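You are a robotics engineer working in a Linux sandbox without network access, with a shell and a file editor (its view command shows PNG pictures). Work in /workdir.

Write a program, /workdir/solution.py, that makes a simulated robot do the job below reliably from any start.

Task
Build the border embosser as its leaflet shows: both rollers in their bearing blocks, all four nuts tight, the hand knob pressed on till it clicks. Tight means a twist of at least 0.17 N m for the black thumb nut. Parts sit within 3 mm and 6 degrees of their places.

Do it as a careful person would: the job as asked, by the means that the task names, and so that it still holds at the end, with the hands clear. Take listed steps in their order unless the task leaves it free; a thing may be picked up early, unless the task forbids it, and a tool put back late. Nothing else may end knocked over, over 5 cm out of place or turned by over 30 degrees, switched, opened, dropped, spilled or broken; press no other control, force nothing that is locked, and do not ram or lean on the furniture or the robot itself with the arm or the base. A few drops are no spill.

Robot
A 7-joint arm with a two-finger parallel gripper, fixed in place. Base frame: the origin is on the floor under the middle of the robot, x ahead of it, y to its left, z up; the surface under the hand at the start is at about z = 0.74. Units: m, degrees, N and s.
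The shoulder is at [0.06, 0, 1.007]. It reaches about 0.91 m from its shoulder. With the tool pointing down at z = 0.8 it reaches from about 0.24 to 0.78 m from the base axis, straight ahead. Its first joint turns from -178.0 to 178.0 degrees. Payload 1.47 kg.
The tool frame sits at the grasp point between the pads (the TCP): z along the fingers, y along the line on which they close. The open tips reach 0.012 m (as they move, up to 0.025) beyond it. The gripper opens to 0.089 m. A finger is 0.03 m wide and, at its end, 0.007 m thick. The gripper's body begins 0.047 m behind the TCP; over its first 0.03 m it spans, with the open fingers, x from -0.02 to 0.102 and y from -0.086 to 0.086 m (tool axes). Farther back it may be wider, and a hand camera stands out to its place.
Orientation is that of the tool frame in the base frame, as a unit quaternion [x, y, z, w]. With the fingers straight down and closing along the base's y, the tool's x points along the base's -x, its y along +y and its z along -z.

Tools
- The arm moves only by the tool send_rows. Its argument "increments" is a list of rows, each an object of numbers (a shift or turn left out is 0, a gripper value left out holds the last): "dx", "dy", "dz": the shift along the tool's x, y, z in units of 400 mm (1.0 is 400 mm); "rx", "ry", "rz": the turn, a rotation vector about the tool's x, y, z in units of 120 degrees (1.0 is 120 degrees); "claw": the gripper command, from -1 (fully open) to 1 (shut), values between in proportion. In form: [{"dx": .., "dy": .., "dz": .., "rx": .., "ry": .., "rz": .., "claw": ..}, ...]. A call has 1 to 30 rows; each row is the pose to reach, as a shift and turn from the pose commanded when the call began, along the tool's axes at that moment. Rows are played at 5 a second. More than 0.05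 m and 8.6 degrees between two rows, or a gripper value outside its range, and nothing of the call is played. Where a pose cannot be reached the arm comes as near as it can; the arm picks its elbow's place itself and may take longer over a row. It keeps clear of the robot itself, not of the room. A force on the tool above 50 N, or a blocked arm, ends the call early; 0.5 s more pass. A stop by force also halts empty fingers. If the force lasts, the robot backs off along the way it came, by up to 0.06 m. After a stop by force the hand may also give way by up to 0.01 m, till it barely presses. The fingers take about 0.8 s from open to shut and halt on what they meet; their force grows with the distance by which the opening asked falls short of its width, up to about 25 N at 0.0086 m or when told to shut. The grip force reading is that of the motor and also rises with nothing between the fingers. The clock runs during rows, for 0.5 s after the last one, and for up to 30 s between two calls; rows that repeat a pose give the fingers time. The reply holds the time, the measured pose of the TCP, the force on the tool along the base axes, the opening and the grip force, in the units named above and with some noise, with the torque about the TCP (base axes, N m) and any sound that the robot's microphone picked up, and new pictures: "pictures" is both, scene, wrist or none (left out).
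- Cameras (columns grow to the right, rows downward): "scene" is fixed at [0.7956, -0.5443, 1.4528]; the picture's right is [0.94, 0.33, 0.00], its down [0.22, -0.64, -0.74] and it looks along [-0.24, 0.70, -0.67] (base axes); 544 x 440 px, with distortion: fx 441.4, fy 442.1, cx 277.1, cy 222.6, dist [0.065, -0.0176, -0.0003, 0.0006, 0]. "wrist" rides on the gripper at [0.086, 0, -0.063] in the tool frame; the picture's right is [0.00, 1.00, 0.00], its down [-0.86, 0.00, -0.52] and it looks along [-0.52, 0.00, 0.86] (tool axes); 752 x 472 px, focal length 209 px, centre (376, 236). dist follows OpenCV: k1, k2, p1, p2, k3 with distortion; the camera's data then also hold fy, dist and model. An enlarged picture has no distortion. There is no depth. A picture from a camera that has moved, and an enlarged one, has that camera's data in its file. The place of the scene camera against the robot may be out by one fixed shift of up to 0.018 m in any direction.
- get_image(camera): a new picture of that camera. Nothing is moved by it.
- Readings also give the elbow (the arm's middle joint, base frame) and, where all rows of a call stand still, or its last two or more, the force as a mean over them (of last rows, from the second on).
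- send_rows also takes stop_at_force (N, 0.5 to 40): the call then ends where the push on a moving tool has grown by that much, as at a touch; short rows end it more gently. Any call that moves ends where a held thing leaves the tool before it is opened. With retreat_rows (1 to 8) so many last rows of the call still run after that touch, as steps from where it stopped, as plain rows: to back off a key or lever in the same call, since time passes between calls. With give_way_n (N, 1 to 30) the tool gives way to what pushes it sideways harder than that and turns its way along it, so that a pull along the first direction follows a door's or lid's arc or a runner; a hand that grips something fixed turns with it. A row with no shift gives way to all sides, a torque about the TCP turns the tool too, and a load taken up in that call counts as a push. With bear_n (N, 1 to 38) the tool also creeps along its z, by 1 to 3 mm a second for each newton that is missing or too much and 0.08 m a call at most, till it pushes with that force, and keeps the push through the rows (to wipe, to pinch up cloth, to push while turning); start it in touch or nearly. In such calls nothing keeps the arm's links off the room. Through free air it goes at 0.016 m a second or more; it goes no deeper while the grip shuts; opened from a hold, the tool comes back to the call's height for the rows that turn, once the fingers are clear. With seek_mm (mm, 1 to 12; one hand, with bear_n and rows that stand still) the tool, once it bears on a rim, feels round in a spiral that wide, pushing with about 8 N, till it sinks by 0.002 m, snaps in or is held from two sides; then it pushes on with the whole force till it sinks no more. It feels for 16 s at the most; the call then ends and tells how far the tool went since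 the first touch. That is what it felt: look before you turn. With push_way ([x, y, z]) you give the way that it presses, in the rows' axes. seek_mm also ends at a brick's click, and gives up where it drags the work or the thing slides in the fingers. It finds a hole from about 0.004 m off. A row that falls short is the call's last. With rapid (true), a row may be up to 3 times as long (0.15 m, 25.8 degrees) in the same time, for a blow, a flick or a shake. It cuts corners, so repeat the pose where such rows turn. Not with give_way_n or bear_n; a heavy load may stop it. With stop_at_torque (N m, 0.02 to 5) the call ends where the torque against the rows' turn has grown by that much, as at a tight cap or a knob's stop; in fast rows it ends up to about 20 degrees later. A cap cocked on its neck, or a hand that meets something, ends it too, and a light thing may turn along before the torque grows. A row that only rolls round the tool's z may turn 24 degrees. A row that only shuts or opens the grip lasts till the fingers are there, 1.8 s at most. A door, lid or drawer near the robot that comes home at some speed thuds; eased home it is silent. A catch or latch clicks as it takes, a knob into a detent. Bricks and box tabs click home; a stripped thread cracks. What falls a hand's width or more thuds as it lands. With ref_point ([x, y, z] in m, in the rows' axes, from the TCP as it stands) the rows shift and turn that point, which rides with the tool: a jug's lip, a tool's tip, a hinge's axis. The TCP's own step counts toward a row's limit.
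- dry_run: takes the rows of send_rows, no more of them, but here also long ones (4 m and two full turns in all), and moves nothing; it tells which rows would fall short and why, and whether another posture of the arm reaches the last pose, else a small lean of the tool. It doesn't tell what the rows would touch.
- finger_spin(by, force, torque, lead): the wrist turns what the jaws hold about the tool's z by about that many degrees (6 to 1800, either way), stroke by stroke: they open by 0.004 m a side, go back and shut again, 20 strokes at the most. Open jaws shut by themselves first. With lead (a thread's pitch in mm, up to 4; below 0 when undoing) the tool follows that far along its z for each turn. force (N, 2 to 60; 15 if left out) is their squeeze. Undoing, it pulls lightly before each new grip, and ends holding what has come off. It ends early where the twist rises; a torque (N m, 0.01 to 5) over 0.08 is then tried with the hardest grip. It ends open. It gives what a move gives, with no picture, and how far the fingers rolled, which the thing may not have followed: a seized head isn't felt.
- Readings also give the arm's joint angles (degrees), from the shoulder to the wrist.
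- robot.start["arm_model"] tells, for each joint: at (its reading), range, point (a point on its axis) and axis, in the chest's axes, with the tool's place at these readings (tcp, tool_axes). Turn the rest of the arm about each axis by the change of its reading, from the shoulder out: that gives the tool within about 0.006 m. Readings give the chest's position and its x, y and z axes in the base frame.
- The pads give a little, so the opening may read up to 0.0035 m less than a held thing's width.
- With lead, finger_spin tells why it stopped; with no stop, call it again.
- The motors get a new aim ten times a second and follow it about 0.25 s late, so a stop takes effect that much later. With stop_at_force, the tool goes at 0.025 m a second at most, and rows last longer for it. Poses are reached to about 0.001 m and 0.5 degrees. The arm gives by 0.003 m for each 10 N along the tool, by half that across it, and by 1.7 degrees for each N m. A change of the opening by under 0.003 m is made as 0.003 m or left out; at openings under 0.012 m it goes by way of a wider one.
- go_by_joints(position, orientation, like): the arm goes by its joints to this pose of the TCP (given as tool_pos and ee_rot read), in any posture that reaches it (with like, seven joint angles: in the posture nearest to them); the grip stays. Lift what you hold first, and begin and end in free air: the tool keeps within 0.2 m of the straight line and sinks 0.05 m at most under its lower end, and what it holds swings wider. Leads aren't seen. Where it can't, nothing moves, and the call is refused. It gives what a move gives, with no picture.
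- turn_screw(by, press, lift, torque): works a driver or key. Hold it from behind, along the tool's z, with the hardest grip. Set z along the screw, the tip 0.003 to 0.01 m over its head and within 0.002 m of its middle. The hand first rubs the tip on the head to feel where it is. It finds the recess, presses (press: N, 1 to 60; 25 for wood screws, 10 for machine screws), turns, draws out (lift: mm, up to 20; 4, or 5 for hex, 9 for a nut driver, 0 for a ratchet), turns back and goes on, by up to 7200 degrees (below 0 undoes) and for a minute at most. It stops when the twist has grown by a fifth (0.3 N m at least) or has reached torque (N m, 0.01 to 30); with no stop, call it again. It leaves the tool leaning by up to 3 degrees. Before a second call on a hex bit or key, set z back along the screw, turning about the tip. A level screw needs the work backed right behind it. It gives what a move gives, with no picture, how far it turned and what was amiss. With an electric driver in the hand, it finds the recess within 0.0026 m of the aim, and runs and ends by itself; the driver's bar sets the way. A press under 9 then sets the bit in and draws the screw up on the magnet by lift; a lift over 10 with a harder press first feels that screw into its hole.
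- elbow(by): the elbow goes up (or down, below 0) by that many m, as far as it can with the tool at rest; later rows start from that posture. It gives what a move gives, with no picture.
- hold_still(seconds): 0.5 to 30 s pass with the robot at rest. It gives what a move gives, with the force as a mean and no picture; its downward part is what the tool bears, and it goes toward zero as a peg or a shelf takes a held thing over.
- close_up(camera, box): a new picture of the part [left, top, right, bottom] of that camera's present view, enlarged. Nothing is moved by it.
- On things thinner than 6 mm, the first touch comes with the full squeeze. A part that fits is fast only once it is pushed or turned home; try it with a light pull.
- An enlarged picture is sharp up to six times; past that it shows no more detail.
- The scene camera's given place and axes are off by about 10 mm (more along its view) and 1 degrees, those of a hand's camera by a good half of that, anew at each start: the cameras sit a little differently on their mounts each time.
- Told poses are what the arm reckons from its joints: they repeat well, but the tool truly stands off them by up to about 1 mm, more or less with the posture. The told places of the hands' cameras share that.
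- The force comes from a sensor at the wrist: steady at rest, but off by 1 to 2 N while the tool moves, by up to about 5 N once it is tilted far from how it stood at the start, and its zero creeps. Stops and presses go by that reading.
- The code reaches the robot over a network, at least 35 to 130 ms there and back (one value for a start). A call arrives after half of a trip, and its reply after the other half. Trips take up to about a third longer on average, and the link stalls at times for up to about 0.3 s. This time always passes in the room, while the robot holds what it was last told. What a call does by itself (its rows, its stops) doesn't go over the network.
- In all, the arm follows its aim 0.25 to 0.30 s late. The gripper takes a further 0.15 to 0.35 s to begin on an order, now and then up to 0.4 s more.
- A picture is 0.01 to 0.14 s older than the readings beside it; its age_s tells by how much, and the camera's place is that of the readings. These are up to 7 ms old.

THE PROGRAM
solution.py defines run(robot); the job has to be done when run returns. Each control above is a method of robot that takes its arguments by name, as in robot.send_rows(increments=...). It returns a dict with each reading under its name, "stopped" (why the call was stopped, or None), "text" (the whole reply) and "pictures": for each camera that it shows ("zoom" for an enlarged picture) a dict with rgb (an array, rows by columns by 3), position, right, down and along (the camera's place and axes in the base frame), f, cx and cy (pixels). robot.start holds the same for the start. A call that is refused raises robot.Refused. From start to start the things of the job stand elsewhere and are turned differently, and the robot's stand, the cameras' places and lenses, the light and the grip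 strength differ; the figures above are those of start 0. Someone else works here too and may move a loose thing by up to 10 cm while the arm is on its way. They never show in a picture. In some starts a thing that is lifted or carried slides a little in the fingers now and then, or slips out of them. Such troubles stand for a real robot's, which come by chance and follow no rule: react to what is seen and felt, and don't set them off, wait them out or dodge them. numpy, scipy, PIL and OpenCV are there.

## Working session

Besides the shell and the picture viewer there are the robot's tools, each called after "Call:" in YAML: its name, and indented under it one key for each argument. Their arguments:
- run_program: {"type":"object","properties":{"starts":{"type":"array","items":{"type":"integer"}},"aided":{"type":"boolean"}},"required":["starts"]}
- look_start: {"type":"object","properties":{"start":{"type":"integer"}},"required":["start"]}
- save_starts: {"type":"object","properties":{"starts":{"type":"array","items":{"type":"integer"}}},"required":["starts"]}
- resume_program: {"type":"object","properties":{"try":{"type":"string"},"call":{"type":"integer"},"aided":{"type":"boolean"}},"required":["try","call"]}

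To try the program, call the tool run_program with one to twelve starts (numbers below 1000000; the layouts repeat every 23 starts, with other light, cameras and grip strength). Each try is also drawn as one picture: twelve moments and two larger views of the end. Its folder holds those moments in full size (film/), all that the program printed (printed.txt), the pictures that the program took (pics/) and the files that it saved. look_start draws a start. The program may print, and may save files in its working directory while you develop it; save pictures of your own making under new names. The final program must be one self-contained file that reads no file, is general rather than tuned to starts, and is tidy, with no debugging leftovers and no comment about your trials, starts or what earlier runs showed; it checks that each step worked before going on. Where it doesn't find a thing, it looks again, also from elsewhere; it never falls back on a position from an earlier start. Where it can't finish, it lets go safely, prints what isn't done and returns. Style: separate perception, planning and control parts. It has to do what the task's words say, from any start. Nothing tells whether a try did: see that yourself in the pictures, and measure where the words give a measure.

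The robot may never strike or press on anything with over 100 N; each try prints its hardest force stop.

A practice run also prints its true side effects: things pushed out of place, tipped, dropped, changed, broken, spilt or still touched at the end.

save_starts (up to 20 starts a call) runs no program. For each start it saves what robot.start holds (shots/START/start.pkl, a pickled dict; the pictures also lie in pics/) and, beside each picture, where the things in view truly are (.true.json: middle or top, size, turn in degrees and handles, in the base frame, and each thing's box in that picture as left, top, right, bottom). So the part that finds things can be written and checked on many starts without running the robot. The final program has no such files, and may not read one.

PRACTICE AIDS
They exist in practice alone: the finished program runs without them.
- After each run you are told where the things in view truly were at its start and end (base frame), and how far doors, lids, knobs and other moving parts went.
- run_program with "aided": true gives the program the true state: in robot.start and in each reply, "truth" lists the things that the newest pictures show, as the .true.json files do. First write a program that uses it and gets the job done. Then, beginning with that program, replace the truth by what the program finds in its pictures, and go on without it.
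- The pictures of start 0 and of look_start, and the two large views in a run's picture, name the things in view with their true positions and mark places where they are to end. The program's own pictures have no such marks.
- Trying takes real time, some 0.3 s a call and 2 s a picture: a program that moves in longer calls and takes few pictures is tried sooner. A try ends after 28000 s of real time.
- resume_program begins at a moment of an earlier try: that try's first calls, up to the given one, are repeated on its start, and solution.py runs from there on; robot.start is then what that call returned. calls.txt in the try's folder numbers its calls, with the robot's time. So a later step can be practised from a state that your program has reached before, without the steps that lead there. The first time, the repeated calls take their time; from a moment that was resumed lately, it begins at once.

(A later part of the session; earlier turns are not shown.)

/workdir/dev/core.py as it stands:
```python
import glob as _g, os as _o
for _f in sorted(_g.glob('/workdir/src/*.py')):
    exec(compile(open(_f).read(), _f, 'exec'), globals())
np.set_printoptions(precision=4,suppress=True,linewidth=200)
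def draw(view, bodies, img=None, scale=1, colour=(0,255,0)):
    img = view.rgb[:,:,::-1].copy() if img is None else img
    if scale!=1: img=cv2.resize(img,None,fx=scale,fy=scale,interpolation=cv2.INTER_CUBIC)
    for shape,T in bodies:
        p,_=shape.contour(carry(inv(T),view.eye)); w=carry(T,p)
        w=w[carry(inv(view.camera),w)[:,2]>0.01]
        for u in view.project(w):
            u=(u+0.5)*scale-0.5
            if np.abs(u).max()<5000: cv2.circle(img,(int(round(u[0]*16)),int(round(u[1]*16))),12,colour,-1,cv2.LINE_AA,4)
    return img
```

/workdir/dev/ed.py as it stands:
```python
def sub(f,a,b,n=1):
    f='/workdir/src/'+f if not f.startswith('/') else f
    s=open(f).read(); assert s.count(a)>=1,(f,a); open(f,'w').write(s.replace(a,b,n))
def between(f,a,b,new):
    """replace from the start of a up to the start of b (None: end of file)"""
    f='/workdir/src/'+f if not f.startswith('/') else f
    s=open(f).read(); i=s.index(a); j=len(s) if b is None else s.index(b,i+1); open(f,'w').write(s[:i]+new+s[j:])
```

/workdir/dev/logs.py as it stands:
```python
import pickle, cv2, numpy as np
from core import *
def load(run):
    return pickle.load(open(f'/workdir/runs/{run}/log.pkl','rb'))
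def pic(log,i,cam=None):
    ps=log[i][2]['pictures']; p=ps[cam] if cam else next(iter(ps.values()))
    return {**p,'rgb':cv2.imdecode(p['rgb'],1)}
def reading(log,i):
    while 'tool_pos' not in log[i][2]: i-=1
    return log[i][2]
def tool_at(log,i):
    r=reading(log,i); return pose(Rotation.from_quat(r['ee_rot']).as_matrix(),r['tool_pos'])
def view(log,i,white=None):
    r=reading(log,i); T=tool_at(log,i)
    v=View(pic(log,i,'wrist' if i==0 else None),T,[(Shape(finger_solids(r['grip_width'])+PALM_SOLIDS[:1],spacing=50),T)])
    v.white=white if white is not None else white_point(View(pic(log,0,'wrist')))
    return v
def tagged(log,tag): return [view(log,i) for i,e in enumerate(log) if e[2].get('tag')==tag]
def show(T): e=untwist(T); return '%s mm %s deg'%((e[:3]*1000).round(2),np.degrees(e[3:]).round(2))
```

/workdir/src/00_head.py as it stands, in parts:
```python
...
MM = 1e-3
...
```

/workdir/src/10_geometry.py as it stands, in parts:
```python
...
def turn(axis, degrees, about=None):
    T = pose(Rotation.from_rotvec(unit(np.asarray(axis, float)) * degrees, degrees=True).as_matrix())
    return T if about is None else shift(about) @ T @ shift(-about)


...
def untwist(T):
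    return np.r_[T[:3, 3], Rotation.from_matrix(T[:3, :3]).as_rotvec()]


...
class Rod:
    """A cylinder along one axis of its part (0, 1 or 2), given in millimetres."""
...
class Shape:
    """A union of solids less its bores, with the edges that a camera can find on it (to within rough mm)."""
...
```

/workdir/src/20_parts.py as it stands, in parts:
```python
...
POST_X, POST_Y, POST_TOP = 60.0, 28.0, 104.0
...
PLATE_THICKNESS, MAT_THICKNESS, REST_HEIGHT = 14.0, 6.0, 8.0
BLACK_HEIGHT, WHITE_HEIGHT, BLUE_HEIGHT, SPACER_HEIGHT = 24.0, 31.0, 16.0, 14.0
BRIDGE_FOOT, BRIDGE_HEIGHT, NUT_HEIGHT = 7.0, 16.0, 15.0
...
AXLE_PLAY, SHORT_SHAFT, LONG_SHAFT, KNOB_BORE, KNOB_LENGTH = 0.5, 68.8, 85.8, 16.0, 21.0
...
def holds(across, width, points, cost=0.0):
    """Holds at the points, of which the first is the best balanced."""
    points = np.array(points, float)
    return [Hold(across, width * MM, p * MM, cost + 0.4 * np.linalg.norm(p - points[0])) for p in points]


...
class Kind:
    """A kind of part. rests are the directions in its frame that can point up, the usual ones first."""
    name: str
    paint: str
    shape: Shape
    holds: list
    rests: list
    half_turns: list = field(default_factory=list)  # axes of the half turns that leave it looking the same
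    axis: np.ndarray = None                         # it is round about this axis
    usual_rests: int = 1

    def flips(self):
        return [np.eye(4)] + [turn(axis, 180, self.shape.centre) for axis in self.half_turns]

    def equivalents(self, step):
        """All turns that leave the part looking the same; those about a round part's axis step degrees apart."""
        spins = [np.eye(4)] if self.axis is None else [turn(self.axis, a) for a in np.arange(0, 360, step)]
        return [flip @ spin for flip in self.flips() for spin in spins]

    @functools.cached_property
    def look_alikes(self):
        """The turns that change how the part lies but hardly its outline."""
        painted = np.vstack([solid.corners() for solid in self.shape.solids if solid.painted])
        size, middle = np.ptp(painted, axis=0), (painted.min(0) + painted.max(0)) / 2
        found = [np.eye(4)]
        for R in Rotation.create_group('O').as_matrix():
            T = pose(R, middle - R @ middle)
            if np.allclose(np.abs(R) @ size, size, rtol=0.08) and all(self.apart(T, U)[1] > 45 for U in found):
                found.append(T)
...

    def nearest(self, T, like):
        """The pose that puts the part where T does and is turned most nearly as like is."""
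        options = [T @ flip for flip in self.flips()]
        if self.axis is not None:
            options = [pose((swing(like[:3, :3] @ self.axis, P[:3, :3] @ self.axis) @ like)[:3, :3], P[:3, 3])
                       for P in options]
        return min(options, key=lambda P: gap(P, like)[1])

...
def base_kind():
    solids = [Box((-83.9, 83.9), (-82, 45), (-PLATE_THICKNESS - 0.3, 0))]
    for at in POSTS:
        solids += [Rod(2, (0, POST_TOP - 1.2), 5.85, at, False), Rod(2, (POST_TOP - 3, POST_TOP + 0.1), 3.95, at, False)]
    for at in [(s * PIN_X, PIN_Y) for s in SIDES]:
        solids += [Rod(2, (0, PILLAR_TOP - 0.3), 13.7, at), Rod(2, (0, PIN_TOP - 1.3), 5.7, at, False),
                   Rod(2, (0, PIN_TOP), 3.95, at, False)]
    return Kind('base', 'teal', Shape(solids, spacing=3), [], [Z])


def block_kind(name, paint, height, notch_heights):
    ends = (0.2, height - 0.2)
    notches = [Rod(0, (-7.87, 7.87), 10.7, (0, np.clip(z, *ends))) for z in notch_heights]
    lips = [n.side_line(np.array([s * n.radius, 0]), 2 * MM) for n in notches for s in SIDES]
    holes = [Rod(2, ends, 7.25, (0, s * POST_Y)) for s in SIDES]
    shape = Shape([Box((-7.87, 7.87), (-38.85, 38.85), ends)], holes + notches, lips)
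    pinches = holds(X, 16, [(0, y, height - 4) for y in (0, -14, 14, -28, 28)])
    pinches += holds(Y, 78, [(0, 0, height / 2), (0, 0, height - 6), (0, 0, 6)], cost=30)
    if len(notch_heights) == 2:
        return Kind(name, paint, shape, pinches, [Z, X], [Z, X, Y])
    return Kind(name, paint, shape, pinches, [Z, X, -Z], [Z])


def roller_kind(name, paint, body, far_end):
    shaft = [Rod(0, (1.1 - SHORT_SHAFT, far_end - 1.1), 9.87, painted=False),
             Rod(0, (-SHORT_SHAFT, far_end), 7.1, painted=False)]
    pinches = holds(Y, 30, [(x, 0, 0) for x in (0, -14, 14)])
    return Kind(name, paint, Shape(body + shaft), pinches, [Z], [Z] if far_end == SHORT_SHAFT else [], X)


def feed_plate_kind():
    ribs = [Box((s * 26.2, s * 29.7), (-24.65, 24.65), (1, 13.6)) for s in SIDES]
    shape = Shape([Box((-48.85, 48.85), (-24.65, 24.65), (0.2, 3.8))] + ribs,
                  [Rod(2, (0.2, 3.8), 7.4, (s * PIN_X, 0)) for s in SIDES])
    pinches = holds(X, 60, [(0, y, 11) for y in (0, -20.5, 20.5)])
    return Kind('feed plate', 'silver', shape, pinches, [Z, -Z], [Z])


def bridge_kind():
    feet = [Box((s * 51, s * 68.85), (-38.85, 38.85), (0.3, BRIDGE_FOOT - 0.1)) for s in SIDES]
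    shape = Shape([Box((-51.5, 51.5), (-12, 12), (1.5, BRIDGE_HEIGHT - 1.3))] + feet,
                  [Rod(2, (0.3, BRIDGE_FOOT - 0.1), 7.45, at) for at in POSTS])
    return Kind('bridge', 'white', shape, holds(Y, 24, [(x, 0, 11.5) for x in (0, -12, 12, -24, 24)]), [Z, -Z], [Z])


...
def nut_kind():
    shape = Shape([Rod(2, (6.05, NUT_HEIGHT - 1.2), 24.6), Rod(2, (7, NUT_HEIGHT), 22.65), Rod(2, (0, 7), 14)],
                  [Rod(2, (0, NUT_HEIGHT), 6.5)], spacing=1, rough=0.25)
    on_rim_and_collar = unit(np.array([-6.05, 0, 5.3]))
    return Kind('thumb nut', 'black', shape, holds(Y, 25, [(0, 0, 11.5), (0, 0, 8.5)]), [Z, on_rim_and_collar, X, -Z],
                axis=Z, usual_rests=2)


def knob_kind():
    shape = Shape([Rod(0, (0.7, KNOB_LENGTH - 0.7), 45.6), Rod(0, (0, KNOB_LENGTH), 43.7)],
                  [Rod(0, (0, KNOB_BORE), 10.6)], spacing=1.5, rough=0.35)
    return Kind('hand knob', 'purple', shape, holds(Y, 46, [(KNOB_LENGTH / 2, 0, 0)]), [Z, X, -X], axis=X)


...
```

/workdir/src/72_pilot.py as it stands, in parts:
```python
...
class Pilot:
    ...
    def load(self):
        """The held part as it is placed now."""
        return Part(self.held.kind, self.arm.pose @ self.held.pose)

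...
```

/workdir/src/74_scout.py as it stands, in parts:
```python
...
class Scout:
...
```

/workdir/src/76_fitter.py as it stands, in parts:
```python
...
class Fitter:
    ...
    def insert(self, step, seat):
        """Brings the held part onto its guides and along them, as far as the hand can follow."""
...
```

```bash
cd /workdir; cat runs/016_start0/exp.txt runs/016_start0/printed.txt
```

```text
nut 1 0.22 54.0 the twist at the wrist rose to the torque asked for
  level 0.1 turned 0.4 0.01 [0.04, 0.04, -0.1] stopped in row 3: the torque grew by the amount asked; the commanded pose is now the measured one None
  level 0.14 turned 0.3 0.0 [0.07, 0.02, -0.11] stopped in row 3: the torque grew by the amount asked; the commanded pose is now the measured one None
  level 0.17 turned 0.5 -0.01 [-0.02, -0.02, -0.05] stopped in row 3: the torque grew by the amount asked; the commanded pose is now the measured one None
  level 0.2 turned 0.7 -0.03 [0.03, 0.08, -0.04] stopped in row 3: the torque grew by the amount asked; the commanded pose is now the measured one None
  level 0.24 turned 1.5 0.0 [0.05, -0.02, -0.02] stopped in row 5: the torque grew by the amount asked; the commanded pose is now the measured one None
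  level 0.28 turned 4.3 -0.03 [-0.03, 0.03, 0.02] stopped in row 10: the torque grew by the amount asked; the commanded pose is now the measured one None
  level 0.32 turned 8.2 -0.03 [0.01, 0.03, -0.09] stopped in row 19: the torque grew by the amount asked; the commanded pose is now the measured one None
nut 2 0.3 40.0 the twist at the wrist rose to the torque asked for
  level 0.14 turned 0.2 0.0 [-0.03, -0.01, -0.03] stopped in row 3: the torque grew by the amount asked; the commanded pose is now the measured one None
  level 0.17 turned 0.6 0.02 [-0.03, 0.03, -0.1] stopped in row 3: the torque grew by the amount asked; the commanded pose is now the measured one None
  level 0.2 turned 0.7 0.02 [-0.04, -0.01, 0.03] stopped in row 3: the torque grew by the amount asked; the commanded pose is now the measured one None
  level 0.24 turned 1.8 0.01 [-0.1, 0.05, 0.02] stopped in row 5: the torque grew by the amount asked; the commanded pose is now the measured one None
  level 0.28 turned 2.9 -0.03 [-0.04, 0.06, -0.07] stopped in row 8: the torque grew by the amount asked; the commanded pose is now the measured one None
  level 0.32 turned 4.0 -0.06 [-0.06, 0.03, 0.0] stopped in row 11: the torque grew by the amount asked; the commanded pose is now the measured one None
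  level 0.36 turned 5.6 -0.02 [-0.05, 0.01, -0.02] stopped in row 13: the torque grew by the amount asked; the commanded pose is now the measured one None
nut 3 0.4 50.0 the twist at the wrist rose to the torque asked for
  level 0.17 turned 0.7 0.04 [0.0, 0.01, -0.11] stopped in row 3: the torque grew by the amount asked; the commanded pose is now the measured one None
  level 0.24 turned 0.6 0.0 [-0.14, -0.05, -0.04] stopped in row 4: the torque grew by the amount asked; the commanded pose is now the measured one None
  level 0.28 turned 1.9 0.04 [-0.07, -0.11, 0.01] stopped in row 6: the torque grew by the amount asked; the commanded pose is now the measured one None
  level 0.32 turned 3.3 0.03 [-0.17, -0.05, -0.01] stopped in row 9: the torque grew by the amount asked; the commanded pose is now the measured one None
  level 0.36 turned 4.0 -0.06 [-0.05, 0.02, -0.02] stopped in row 11: the torque grew by the amount asked; the commanded pose is now the measured one None
  level 0.4 turned 5.6 -0.09 [0.02, -0.02, -0.01] stopped in row 13: the torque grew by the amount asked; the commanded pose is now the measured one None
  level 0.45 turned 8.0 -0.07 [-0.07, 0.02, 0.1] stopped in row 20: the torque grew by the amount asked; the commanded pose is now the measured one None
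nut 4 0.22 1.0 the twist at the wrist rose to the torque asked for
  spin 0.22 1.0 2 the twist at the wrist rose to the torque asked for None
  spin 0.22 1.0 2 the twist at the wrist rose to the torque asked for None
  spin 0.3 1.0 2 the twist at the wrist rose to the torque asked for None
  spin 0.3 1.0 2 the twist at the wrist rose to the torque asked for None
  spin 0.4 60.0 3 None None
  spin 0.5 60.0 1 None None
  spin 0.6 60.0 2 None None
  spin 0.8 60.0 1 None None
  spin 1.0 60.0 1 None None
  level 0.17 turned 3.4 -0.02 [-0.04, 0.18, 0.03] stopped in row 9: the torque grew by the amount asked; the commanded pose is now the measured one None
  level 0.3 turned 5.1 -0.03 [0.07, 0.14, -0.05] stopped in row 13: the torque grew by the amount asked; the commanded pose is now the measured one None
  level 0.4 turned 7.1 -0.09 [0.06, 0.04, -0.01] stopped in row 18: the torque grew by the amount asked; the commanded pose is now the measured one None
  level 0.5 turned 13.2 -0.04 [-0.03, 0.08, 0.41] None None
  level 0.6 turned 13.2 0.06 [-0.13, 0.07, 0.4] None None
```

```bash
cd /workdir && grep -n "spin\|STEP\|seat" runs/016_start0/trace.txt | tail -22 | cut -c1-150; for r in runs/014_start{3,4,6} runs/015_*; do python3 - $r <<'E'
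import sys,pickle,numpy as np
log=pickle.load(open(sys.argv[1]+'/log.pkl','rb'))
print(sys.argv[1],len(log),max(e[2].get('grip_force',0) for e in log),[e[2].get('fingers rolled') for e in log if e[0]=='finger_spin' and e[2]['stopped']],sum(e[0]=='finger_spin' for e in log))
E
done; dev/brief.sh 015_start1 015_start2 015_start7 015_start8 015_start9 | grep -v "stock: turned" | cut -c1-200
```

```text
68: 490   1287    spin (360, 0.4, np.float64(0.3)) 360.0 4 [20.7 32.5 11.  86.3 -6.4 61.6  4. ] [-0.09, 0.01, 0.01]
70: 492   1303    spin (360, 0.4, np.float64(0.03)) 50.0 2 [20.7 32.5 11.  86.1 -6.6 61.8  3. ] [-0.05, -0.03, 0.0]
79: 523   1361    seat ('0.82', '[ 0.   0.  -0.1] [ 0.2 -0.2  0. ]')
80: 523   1361 STEP 17 thumb nut
88: 544   1391    seat ('0.81', '[ 0.  -0.   5.3] [-0.  0. -0.]')
89: 547   1424    spin (360, 0.22, np.float64(0.3)) 360.0 4 [ 8.3 32.  11.3 86.5 -7.  62.9  4.7] [-0.05, 0.02, 0.01]
90: 549   1455    spin (360, 0.22, np.float64(0.3)) 360.0 4 [ 9.6 30.9  9.2 88.4 -5.4 60.7  3.5] [-0.04, 0.01, 0.01]
91: 551   1486    spin (360, 0.22, np.float64(0.3)) 360.0 4 [10.3 31.5  8.3 87.2 -4.6 61.9  2.4] [-0.03, 0.04, 0.0]
92: 553   1517    spin (360, 0.22, np.float64(0.3)) 360.0 4 [10.8 31.2  7.6 87.8 -4.  61.3  2.6] [-0.04, 0.01, 0.01]
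93: 555   1548    spin (360, 0.22, np.float64(0.3)) 360.0 4 [11.5 31.4  7.  87.5 -4.5 61.7  3. ] [-0.03, 0.0, 0.01]
94: 557   1579    spin (360, 0.22, np.float64(0.08425074655424293)) 360.0 4 [11.4 31.5  7.  87.2 -4.2 62.   2.2] [-0.01, 0.0, 0.01]
96: 559   1592    spin (360, 0.22, np.float64(0.03)) 1.0 2 [13.  31.2  5.  87.6 -3.  61.3 13.2] [0.01, 0.05, 0.01]
98: 560   1604    spin (60, 0.22, 0.03) 1.0 2 [13.3 31.2  4.5 87.6 -2.7 61.3 15.9] [-0.01, 0.04, 0.01]
100: 561   1617    spin (60, 0.22, 0.03) 1.0 2 [13.8 31.1  3.9 87.6 -2.3 61.2 19.1] [0.0, 0.04, 0.01]
102: 562   1629    spin (60, 0.3, 0.03) 1.0 2 [14.8 31.1  2.6 87.6 -1.6 61.1 26. ] [-0.02, 0.04, 0.01]
104: 563   1641    spin (60, 0.3, 0.03) 1.0 2 [15.4 31.1  1.8 87.6 -1.1 61.1 30.2] [-0.02, 0.05, 0.01]
105: 564   1657    spin (60, 0.4, 0.03) 60.0 3 [23.6 31.2 -8.7 87.8  5.  61.4 87.9] [-0.03, 0.07, 0.01]
106: 565   1664    spin (60, 0.5, 0.03) 60.0 1 [ 31.6  31.7 -19.1  88.6  11.5  61.4 144.3] [-0.05, 0.09, 0.01]
107: 566   1678    spin (60, 0.6, 0.03) 60.0 2 [ 31.3  32.  -18.8  88.   11.2  62.  142.7] [-0.04, 0.09, 0.01]
108: 567   1692    spin (60, 0.8, 0.03) 60.0 1 [ 33.4  32.3 -21.4  88.   12.8  62.2 156.9] [-0.01, 0.06, 0.01]
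109: 568   1705    spin (60, 1.0, 0.03) 60.0 1 [ 33.5  32.  -21.4  88.4  12.6  62.1 156.3] [-0.03, 0.07, 0.01]
114: 591   1759    seat ('0.89', '[ 0.   0.3 -0.2] [-0.3  0.2 -0. ]')
runs/014_start3 519 28.6 [1.0, 41.0, 10.0, 1.0] 16
runs/014_start4 497 28.7 [1.0, 530.0, 211.0, 1.0, 44.0] 16
runs/014_start6 466 28.5 [11.0, 11.0, 1.0, 1.0] 16
runs/015_start0 558 25.6 [37.0, 10.0, 10.0, 55.0, 10.0] 29
runs/015_start1 518 27.7 [340.0, 312.0, 20.0, 10.0] 26
runs/015_start10 130 28.3 [] 0
runs/015_start11 111 28.4 [] 0
runs/015_start2 497 28.7 [2.0, 10.0, 1.0, 11.0] 28
runs/015_start7 509 27.7 [8.0, 2.0, 21.0, 2.0] 28
runs/015_start8 512 28.6 [41.0, 45.0, 1.0, 31.0] 28
runs/015_start9 503 28.6 [253.0, 17.0, 40.0, 10.0] 27
== 015_start1
s  34 88 stock [('blue ', 0.91, [-281.0, 215.0, -13.0], 0), ('blue ', 0.9, [-195.0, -73.0, -6.0], 0)]
s  34 88 survey [-3.9 0.6 4.6] [ 0.4 -0.2 -0.2] [0.5497 0.2385 0.7598] [('feed ', 0.77), ('space', 0.76), ('gold ', 0.72)] 19
s5  147 260 stop: stopped in row 5: the held thing left the tool; the commanded pose is now the measured one | heard None F [0.2 0.3 0.1] w 0.0
s5  148 261 !! travel Setback the white bearing block slipped out of the fingers
s5  152 266 seat None
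s5  157 273 stock [('white', 0.92, [-254.0, -70.0, 0.0], 0), ('white', 0.53, [-329.0, -170.0, 11.0], 11), ('white', 0.53, [-207.0, -176.0, -14.0], 13), ('white', 0.04, [-34.0, 10.0, 13.0], 5), ('white
== 015_start2
s  29 53 survey [0.4 9.8 6.7] [0.5 0.7 0.1] [0.5498 0.239 0.7609] [('thumb', 0.71), ('gold ', 0.69), ('rubbe', 0.67)] 19
s12  271 458 take [ 400. -154. -12.] cost 70 lean 5/30 roll 41/19 [ 1. 0. 36.]
s12  273 469 look_again ('0.94', '[-1.2 2. 3.4] [-2.1 3.1 -0. ]')
s17  444 1257 in hand [ 0.5 -0.2 0.6] [-1.3 -4.5 1.6] [-1.4 0.5 0.7] 0.87
== 015_start7
s  28 51 survey [-3.5 0.8 1.5] [ 0.2 0.3 -0.4] [0.5857 0.2738 0.7602] [('space', 0.69), ('space', 0.68), ('space', 0.68)] 19
s5  136 244 stop: stopped in row 4: the held thing left the tool; the commanded pose is now the measured one | heard None F [-0.1 -0.2 0.2] w 0.0
s5  137 245 !! travel Setback the white bearing block slipped out of the fingers
s5  141 249 seat None
s5  145 256 stock [('white', 0.83, [-272.0, -72.0, 2.0], 0), ('white', 0.46, [-328.0, -168.0, -2.0], 87), ('white', 0.0, [9.0, -43.0, 3.0], 96)]
s10  247 405 look_again ('0.94', '[ 2.4 1. -0.3] [ 1.1 -11. -0. ]')
s12  301 482 SEEK from [ 60.4 -27.8 91.1]
s12  302 490 stop: stopped in row 5: it sank and bears again, or is held from two sides; the commanded pose is now the measured o | heard None F [-2.12 -1.11 6.83] w 0.0144
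s12  302 490 SEEK to [ 60.2 -28.5 70.3] e the first touch: [-0.001, -0.0011, 0.0001] chest position: [-0.0, 0.0001, 1.0071] chest axes: [[1.0, 0.0, 0.0], [0.0, 1.0, 0.0], [0.0, 0.0, 1.0]] stopped in r
== 015_start8
s  27 50 survey [ 0.3 2.3 -2.5] [-0.3 -0.4 0.3] [0.5507 0.4509 0.7599] [('space', 0.75), ('gold ', 0.74), ('space', 0.68)] 19
s1  52 126 lay_down [-300. -100. -14.]
s7  183 329 stop: stopped in row 7: the held thing left the tool; the commanded pose is now the measured one | heard thud F [ 0.1 -0.2 -0.2] w 0.0
s7  184 330 !! travel Setback the blue bearing block slipped out of the fingers
s7  188 333 seat None
s7  192 338 stock [('blue ', 0.9, [-145.0, -45.0, -5.0], 0), ('blue ', 0.89, [-194.0, 36.0, -6.0], 0)]
s13  321 522 in hand [ 1. -0. 5.] [ 0.2 -0. 0. ] [ 0.9 -0.1 5. ] 0.81
s14  349 558 SEEK from [-59.8 -27.8 104.8]
s14  350 561 stop: stopped in row 5: it sank and bears again, or is held from two sides; the commanded pose is now the measured o | heard None F [-0.31 -2.04 4.03] w 0.0232
s14  350 561 SEEK to [-58.9 -28.5 99.1] the first touch: [-0.0001, -0.001, -0.0054] chest position: [0.0001, -0.0, 1.0072] chest axes: [[1.0, 0.0, 0.0], [0.0, 1.0, 0.0], [0.0, 0.0, 1.0]] stopped in ro
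== 015_start9
s  30 51 survey [0.5 5.5 4.5] [ 0. -0.1 0. ] [0.5856 0.3467 0.7607] [('space', 0.67), ('space', 0.67), ('space', 0.66)] 19
s1  53 116 look_again ('0.92', '[-1.2 -0.1 0. ] [0.5 4.4 0.5]')
s8  212 348 SEEK from [59.7 -0.3 92.3]
s8  213 356 stop: stopped in row 5: it sank and bears again, or is held from two sides; the commanded pose is now the measured o | heard None F [-1.21 -1.15 5.76] w 0.016
s8  213 356 SEEK to [60. -1.2 56. ] e the first touch: [-0.0014, -0.001, 0.0] chest position: [0.0001, -0.0001, 1.0069] chest axes: [[1.0, 0.0, 0.0], [0.0, 1.0, 0.0], [0.0, 0.0, 1.0]] stopped in row 5
s11  278 444 SEEK from [-60.5 28.1 91.8]
s11  279 452 stop: stopped in row 5: it sank and bears again, or is held from two sides; the commanded pose is now the measured o | heard None F [-0.83 -1.24 6.37] w 0.0152
s11  279 452 SEEK to [-59.8 27.2 71. ] the first touch: [-0.0012, -0.0015, 0.0] chest position: [0.0001, -0.0001, 1.0069] chest axes: [[1.0, 0.0, 0.0], [0.0, 1.0, 0.0], [0.0, 0.0, 1.0]] stopped in row
s12  287 464 look_again ('0.74', '[-1.2 2.7 2.9] [19.8 3.3 0. ]')
s15  379 758 SEEK from [ 59.9 28. 104. ]
s15  380 761 stop: stopped in row 5: it sank and bears again, or is held from two sides; the commanded pose is now the measured o | heard None F [-1.4 -0.76 5.01] w 0.0248
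s15  380 761 SEEK to [59.8 27.4 98.1] first touch: [-0.0008, -0.0004, -0.0057] chest position: [0.0001, -0.0001, 1.0069] chest axes: [[1.0, 0.0, 0.0], [0.0, 1.0, 0.0], [0.0, 0.0, 1.0]] stopped in row 
```

```bash
cd /workdir && cp -r src /tmp/src_015 && python3 - <<'E'
import sys; sys.path.insert(0,'dev')
from core import *
for k in Scout.KINDS: print(k.name,[ (np.degrees(untwist(T)[3:]).round(),(T[:3,3]*1000).round(1)) for T in k.look_alikes])
E
cat dev/t3.py dev/surv.py dev/lint.py; python3 dev/lint.py
```

```text
black bearing block [(array([180.,   0.,   0.]), array([ 0.,  0., 24.]))]
rubber roller []
feed plate [(array([180.,   0.,   0.]), array([ 0. ,  0. , 13.8]))]
white bearing block []
gold roller [(array([  0., 180.,   0.]), array([0., 0., 0.]))]
blue bearing block [(array([180.,   0.,   0.]), array([ 0.,  0., 16.])), (array([ 0., 90.,  0.]), array([-8.,  0.,  8.])), (array([ -0., -90.,  -0.]), array([8., 0., 8.]))]
spacer []
bridge [(array([180.,   0.,   0.]), array([ 0.,  0., 15.]))]
thumb nut [(array([180.,   0.,   0.]), array([ 0.,  0., 15.]))]
hand knob [(array([  0., 180.,   0.]), array([21.,  0.,  0.]))]
from surv import *
import time,sys
KINDS=list(NAMES.values())
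for s in map(int,sys.argv[1:]):
    log,m,B=prepared(s); t0=time.time()
    t=[m.correct(v) for v in tagged(log,'tile')]
    b=Bench(B); b.board=find_board(triangulate_features(*[m.correct(v) for v in tagged(log,'leaf')]),0.74)
    F=[]
    for k in KINDS:
        f=find_parts(t,k,b.wanted(k),range(k.usual_rests),b.mat_level-MM,lambda p:b.before_board(p)&~b.over_base(p),b.bodies()); F+=f
    b.take_stock(F)
    rest=[p for p in without_overlaps(F) if p not in b.loose]
    b.mat=find_mat(t,B[:3,3],b.mat_level,b.bodies()); q=carry(inv(B),np.c_[b.mat,[0.746]*4])
    kn=b.loose_of(KNOB)[0]
    print(s,'%.0fs'%(time.time()-t0),len(b.loose),'worst',[(p.kind.name[:5],round(p.belief,2)) for p in b.loose[-2:]],'false',[(p.kind.name[:5],round(p.belief,2),(carry(inv(B),p.middle)[:2]*1000).round()) for p in rest[:2]],'mat',(np.r_[q.min(0)[:2],q.max(0)[:2]]*1000).round(),'knob',(inv(B)@kn.pose)[0,0].round(2),'tilts',[round(angle_between(p.pose[:3,2],Z)) for p in b.loose if angle_between(p.pose[:3,2],Z)>0.1 and p.kind.axis is not X],[th['tilt'] for th in truth(log) if 0<th['tilt']<80])
    pickle.dump([(p.kind.name,p.pose,p.belief) for p in b.loose],open(f'/tmp/found{s}.pkl','wb'))
from logs import *
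RUNS={s:('010' if s in(0,2) else '011')+f'_start{s}' for s in range(12)}
NAMES={'black bearing block':BLACK_BLOCK,'white bearing block':WHITE_BLOCK,'blue bearing block':BLUE_BLOCK,'black rubber roller':RUBBER_ROLLER,'gold pattern roller':GOLD_ROLLER,'silver feed plate':FEED_PLATE,'cream bridge':BRIDGE,'red spacer':SPACER,'black thumb nut':NUT,'purple hand knob':KNOB}
def truth(log):
    out=[]
    for e in log:
        t=e[2].get('truth') or []
        for th in (t['things'] if isinstance(t,dict) else t):
            if not any(o['name']==th['name'] and np.linalg.norm(np.subtract(o['centre'],th['centre']))<0.005 for o in out): out.append(th)
    return out
def prepared(s):
    import os
    log=load(RUNS[s]); v0=view(log,0); f=f'/tmp/cal{s}.pkl'
    if not os.path.exists(f):
        B=propose(v0,BASE,[0],0.746,lambda p:np.hypot(p[:,0],p[:,1])<0.9,4,4*MM)[0][1]
        cal=tagged(log,'cal')+tagged(log,'tile')[1:3]
        F=[fit_shape([v],BASE.shape,propose(v,BASE,[0],0.746,lambda p:np.linalg.norm(p-B[:3,3],axis=1)<0.05,1)[0][1],5*MM,slack=(0.015,1.5)) for v in cal]
        F=[fit_shape([v],BASE.shape,q.pose,1.5*MM,slack=(0.015,1.5)) for v,q in zip(cal,F)]
        m=Mounting(inv(v0.tool)@v0.told); B=m.calibrate(cal,F,0.760)
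        print([round(float(q.support),2) for q in F],show(m.error))
        pickle.dump((m.told,m.error,m.offset,B),open(f,'wb'))
    a,b,c,B=pickle.load(open(f,'rb')); m=Mounting(a,b,c)
    return log,m,B
import ast,builtins,sys,re,glob
src='\n'.join(open(f).read() for f in sorted(glob.glob('/workdir/src/*.py')))
t=ast.parse(src)
defined=set(dir(builtins)); used={}
for n in ast.walk(t):
    if isinstance(n,(ast.FunctionDef,ast.ClassDef)): defined.add(n.name)
    if isinstance(n,ast.arg): defined.add(n.arg)
    if isinstance(n,ast.Name):
        if isinstance(n.ctx,ast.Store): defined.add(n.id)
        else: used[n.id]=1
    if isinstance(n,ast.alias): defined.add((n.asname or n.name))
    if isinstance(n,ast.ExceptHandler) and n.name: defined.add(n.name)
    if isinstance(n,ast.Attribute): used['.'+n.attr]=1
print('undefined',[u for u in used if u[0]!='.' and u not in defined])
print('unused',[d for d in defined-set(dir(builtins)) if d not in used and '.'+d not in used and not d.startswith('_')])
print('long',[(i+1,len(l)) for i,l in enumerate(src.split('\n')) if len(l)>120])
undefined []
unused ['run']
long [(376, 121), (754, 122), (1195, 125), (1209, 123), (1392, 123), (1431, 121), (1792, 132), (2042, 121), (2045, 126)]
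```

```bash
cd /workdir && python3 - <<'E'
import sys; sys.path.insert(0,'dev')
from ed import *
f='20_parts.py'
between(f,"    @functools.cached_property\n    def look_alikes","    def nearest","")
sub(f,"    usual_rests: int = 1\n","    usual_rests: int = 1\n    look_alikes: list = field(default_factory=list)  # turns that change how it lies but hardly its outline\n")
sub(f,"""    half_turns: list = field(default_factory=list)  # axes of the half turns that leave it looking the same
    axis: np.ndarray = None                         # it is round about this axis
    usual_rests: int = 1
""","""    half_turns: list = field(default_factory=list)   # axes of the half turns that leave it looking the same
    axis: np.ndarray = None                          # it is round about this axis
    usual_rests: int = 1
""")
sub(f,"""        solids += [Rod(2, (0, POST_TOP - 1.2), 5.85, at, False), Rod(2, (POST_TOP - 3, POST_TOP + 0.1), 3.95, at, False)]
""","""        solids += [Rod(2, (0, POST_TOP - 1.2), 5.85, at, False),
                   Rod(2, (POST_TOP - 3, POST_TOP + 0.1), 3.95, at, False)]
""")
sub(f,"""    return Kind(name, paint, shape, pinches, [Z, X, -Z], [Z])
""","""    rolls = (90, 180, 270) if height == BLOCK_WIDTH else (180,)
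    return Kind(name, paint, shape, pinches, [Z, X, -Z], [Z], look_alikes=[turn(Y, a, shape.centre) for a in rolls])
""")
sub(f,"pinches = holds(X, 16, [(0, y, height - 4)","pinches = holds(X, BLOCK_WIDTH, [(0, y, height - 4)")
sub(f,"BLACK_HEIGHT, WHITE_HEIGHT, BLUE_HEIGHT, SPACER_HEIGHT = 24.0, 31.0, 16.0, 14.0","BLOCK_WIDTH, BLACK_HEIGHT, WHITE_HEIGHT, BLUE_HEIGHT, SPACER_HEIGHT = 16.0, 24.0, 31.0, 16.0, 14.0")
sub(f,"""    return Kind(name, paint, Shape(body + shaft), pinches, [Z], [Z] if far_end == SHORT_SHAFT else [], X)
""","""    if far_end == SHORT_SHAFT:
        return Kind(name, paint, Shape(body + shaft), pinches, [Z], [Z], X)
    return Kind(name, paint, Shape(body + shaft), pinches, [Z], axis=X, look_alikes=[turn(Z, 180)])
""")
sub(f,"return Kind('feed plate', 'silver', shape, pinches, [Z, -Z], [Z])","return Kind('feed plate', 'silver', shape, pinches, [Z], [Z])")
sub(f,"""    return Kind('bridge', 'white', shape, holds(Y, 24, [(x, 0, 11.5) for x in (0, -12, 12, -24, 24)]), [Z, -Z], [Z])
""","""    pinches = holds(Y, 24, [(x, 0, 11.5) for x in (0, -12, 12, -24, 24)])
    return Kind('bridge', 'white', shape, pinches, [Z, -Z], [Z], look_alikes=[turn(X, 180, shape.centre)])
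""")
sub(f,"""                axis=Z, usual_rests=2)""","""                axis=Z, usual_rests=2, look_alikes=[turn(X, 180, 10 * MM * Z)])""")
sub(f,"""[Z, X, -X], axis=X)""","""[Z, X, -X], axis=X,
                look_alikes=[turn(Z, 180, shape.centre)])""")
E
python3 - <<'E'
import sys; sys.path.insert(0,'/workdir/dev')
from core import *
for k in Scout.KINDS: print(k.name,[ (np.degrees(untwist(T)[3:]).round(),(T[:3,3]*1000).round(1)) for T in k.look_alikes])
E
cd /workdir/dev && ls /tmp/cal*.pkl | wc -l; (python3 t3.py 0 1 2 3 4 10 > /tmp/o1.txt 2>&1 &) ; python3 t3.py 5 6 7 8 9 11 > /tmp/o2.txt 2>&1; sleep 20; cat /tmp/o1.txt /tmp/o2.txt | sed 's/np.float64//g; s/array//g' | cut -c1-330
```

```text
black bearing block [(array([  0., 180.,   0.]), array([-0.,  0., 24.]))]
rubber roller []
feed plate []
white bearing block []
gold roller [(array([  0.,   0., 180.]), array([0., 0., 0.]))]
blue bearing block [(array([ 0., 90.,  0.]), array([-8.,  0.,  8.])), (array([  0., 180.,   0.]), array([-0.,  0., 16.])), (array([ -0., -90.,  -0.]), array([8., 0., 8.]))]
spacer []
bridge [(array([180.,   0.,   0.]), array([ 0.,  0., 15.]))]
thumb nut [(array([180.,   0.,   0.]), array([ 0.,  0., 20.]))]
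hand knob [(array([  0.,   0., 180.]), array([21. , -0.2,  0. ]))]
12
0 54s 19 worst [('thumb', (0.68)), ('gold ', (0.68))] false [('thumb', (0.19), ([-237.,  175.])), ('thumb', (0.17), ([249., 148.]))] mat [-392. -249.  397.   88.] knob 1.0 tilts [13] [13]
1 43s 19 worst [('space', (0.73)), ('gold ', (0.71))] false [('thumb', (0.11), ([-203., -178.]))] mat [-390. -246.  403.   85.] knob 1.0 tilts [7] [7]
2 45s 19 worst [('thumb', (0.73)), ('gold ', (0.72))] false [('thumb', (0.69), ([710., 203.])), ('thumb', (0.14), ([-197., -183.]))] mat [-419. -262.  413.  121.] knob 1.0 tilts [15, 11, 29, 10, 49] [15, 11, 10, 27]
3 50s 19 worst [('feed ', (0.68)), ('gold ', (0.67))] false [('thumb', (0.3), ([720., 214.]))] mat [-398. -249.  395.  105.] knob 1.0 tilts [9, 7] [7, 9]
4 43s 19 worst [('space', (0.73)), ('gold ', (0.73))] false [('thumb', (0.17), ([-222., -242.]))] mat [-399. -242.  395.   85.] knob 1.0 tilts [11] [11]
10 42s 19 worst [('space', (0.76)), ('gold ', (0.71))] false [('thumb', (0.18), ([ 60., 135.])), ('thumb', (0.15), ([109., 136.]))] mat [-401. -240.  397.   96.] knob 1.0 tilts [7, 6] [6, 6]
5 43s 19 worst [('thumb', (0.73)), ('gold ', (0.68))] false [('thumb', (0.13), ([-189., -178.]))] mat [-390. -238.  399.   86.] knob 1.0 tilts [] []
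6 46s 19 worst [('space', (0.75)), ('gold ', (0.73))] false [('white', (0.55), ([-319., -199.])), ('thumb', (0.48), ([727., 211.]))] mat [-413. -244.  397.   84.] knob 1.0 tilts [14, 6, 12, 7, 7] [6, 14, 7, 12]
7 48s 19 worst [('feed ', (0.7)), ('gold ', (0.68))] false [('feed ', (0.44), ([-137., -165.])), ('feed ', (0.42), ([695.,  91.]))] mat [-395. -238.  390.   94.] knob 1.0 tilts [6, 11, 7] [5, 7, 11]
8 41s 19 worst [('space', (0.76)), ('gold ', (0.71))] false [('feed ', (0.58), ([ -64., -173.]))] mat [-396. -245.  400.   89.] knob 1.0 tilts [5, 11] [4, 11]
9 50s 19 worst [('gold ', (0.67)), ('feed ', (0.66))] false [('feed ', (0.43), ([-289., -192.])), ('feed ', (0.31), ([ -44., -159.]))] mat [-395. -239.  395.  107.] knob 1.0 tilts [6, 15] [5, 16]
11 42s 19 worst [('thumb', (0.73)), ('gold ', (0.69))] false [('thumb', (0.16), ([ -43., -179.])), ('thumb', (0.09), ([-193., -171.]))] mat [-410. -240.  405.   92.] knob 1.0 tilts [8, 9, 6, 11, 49] [6, 8, 11, 45]
```

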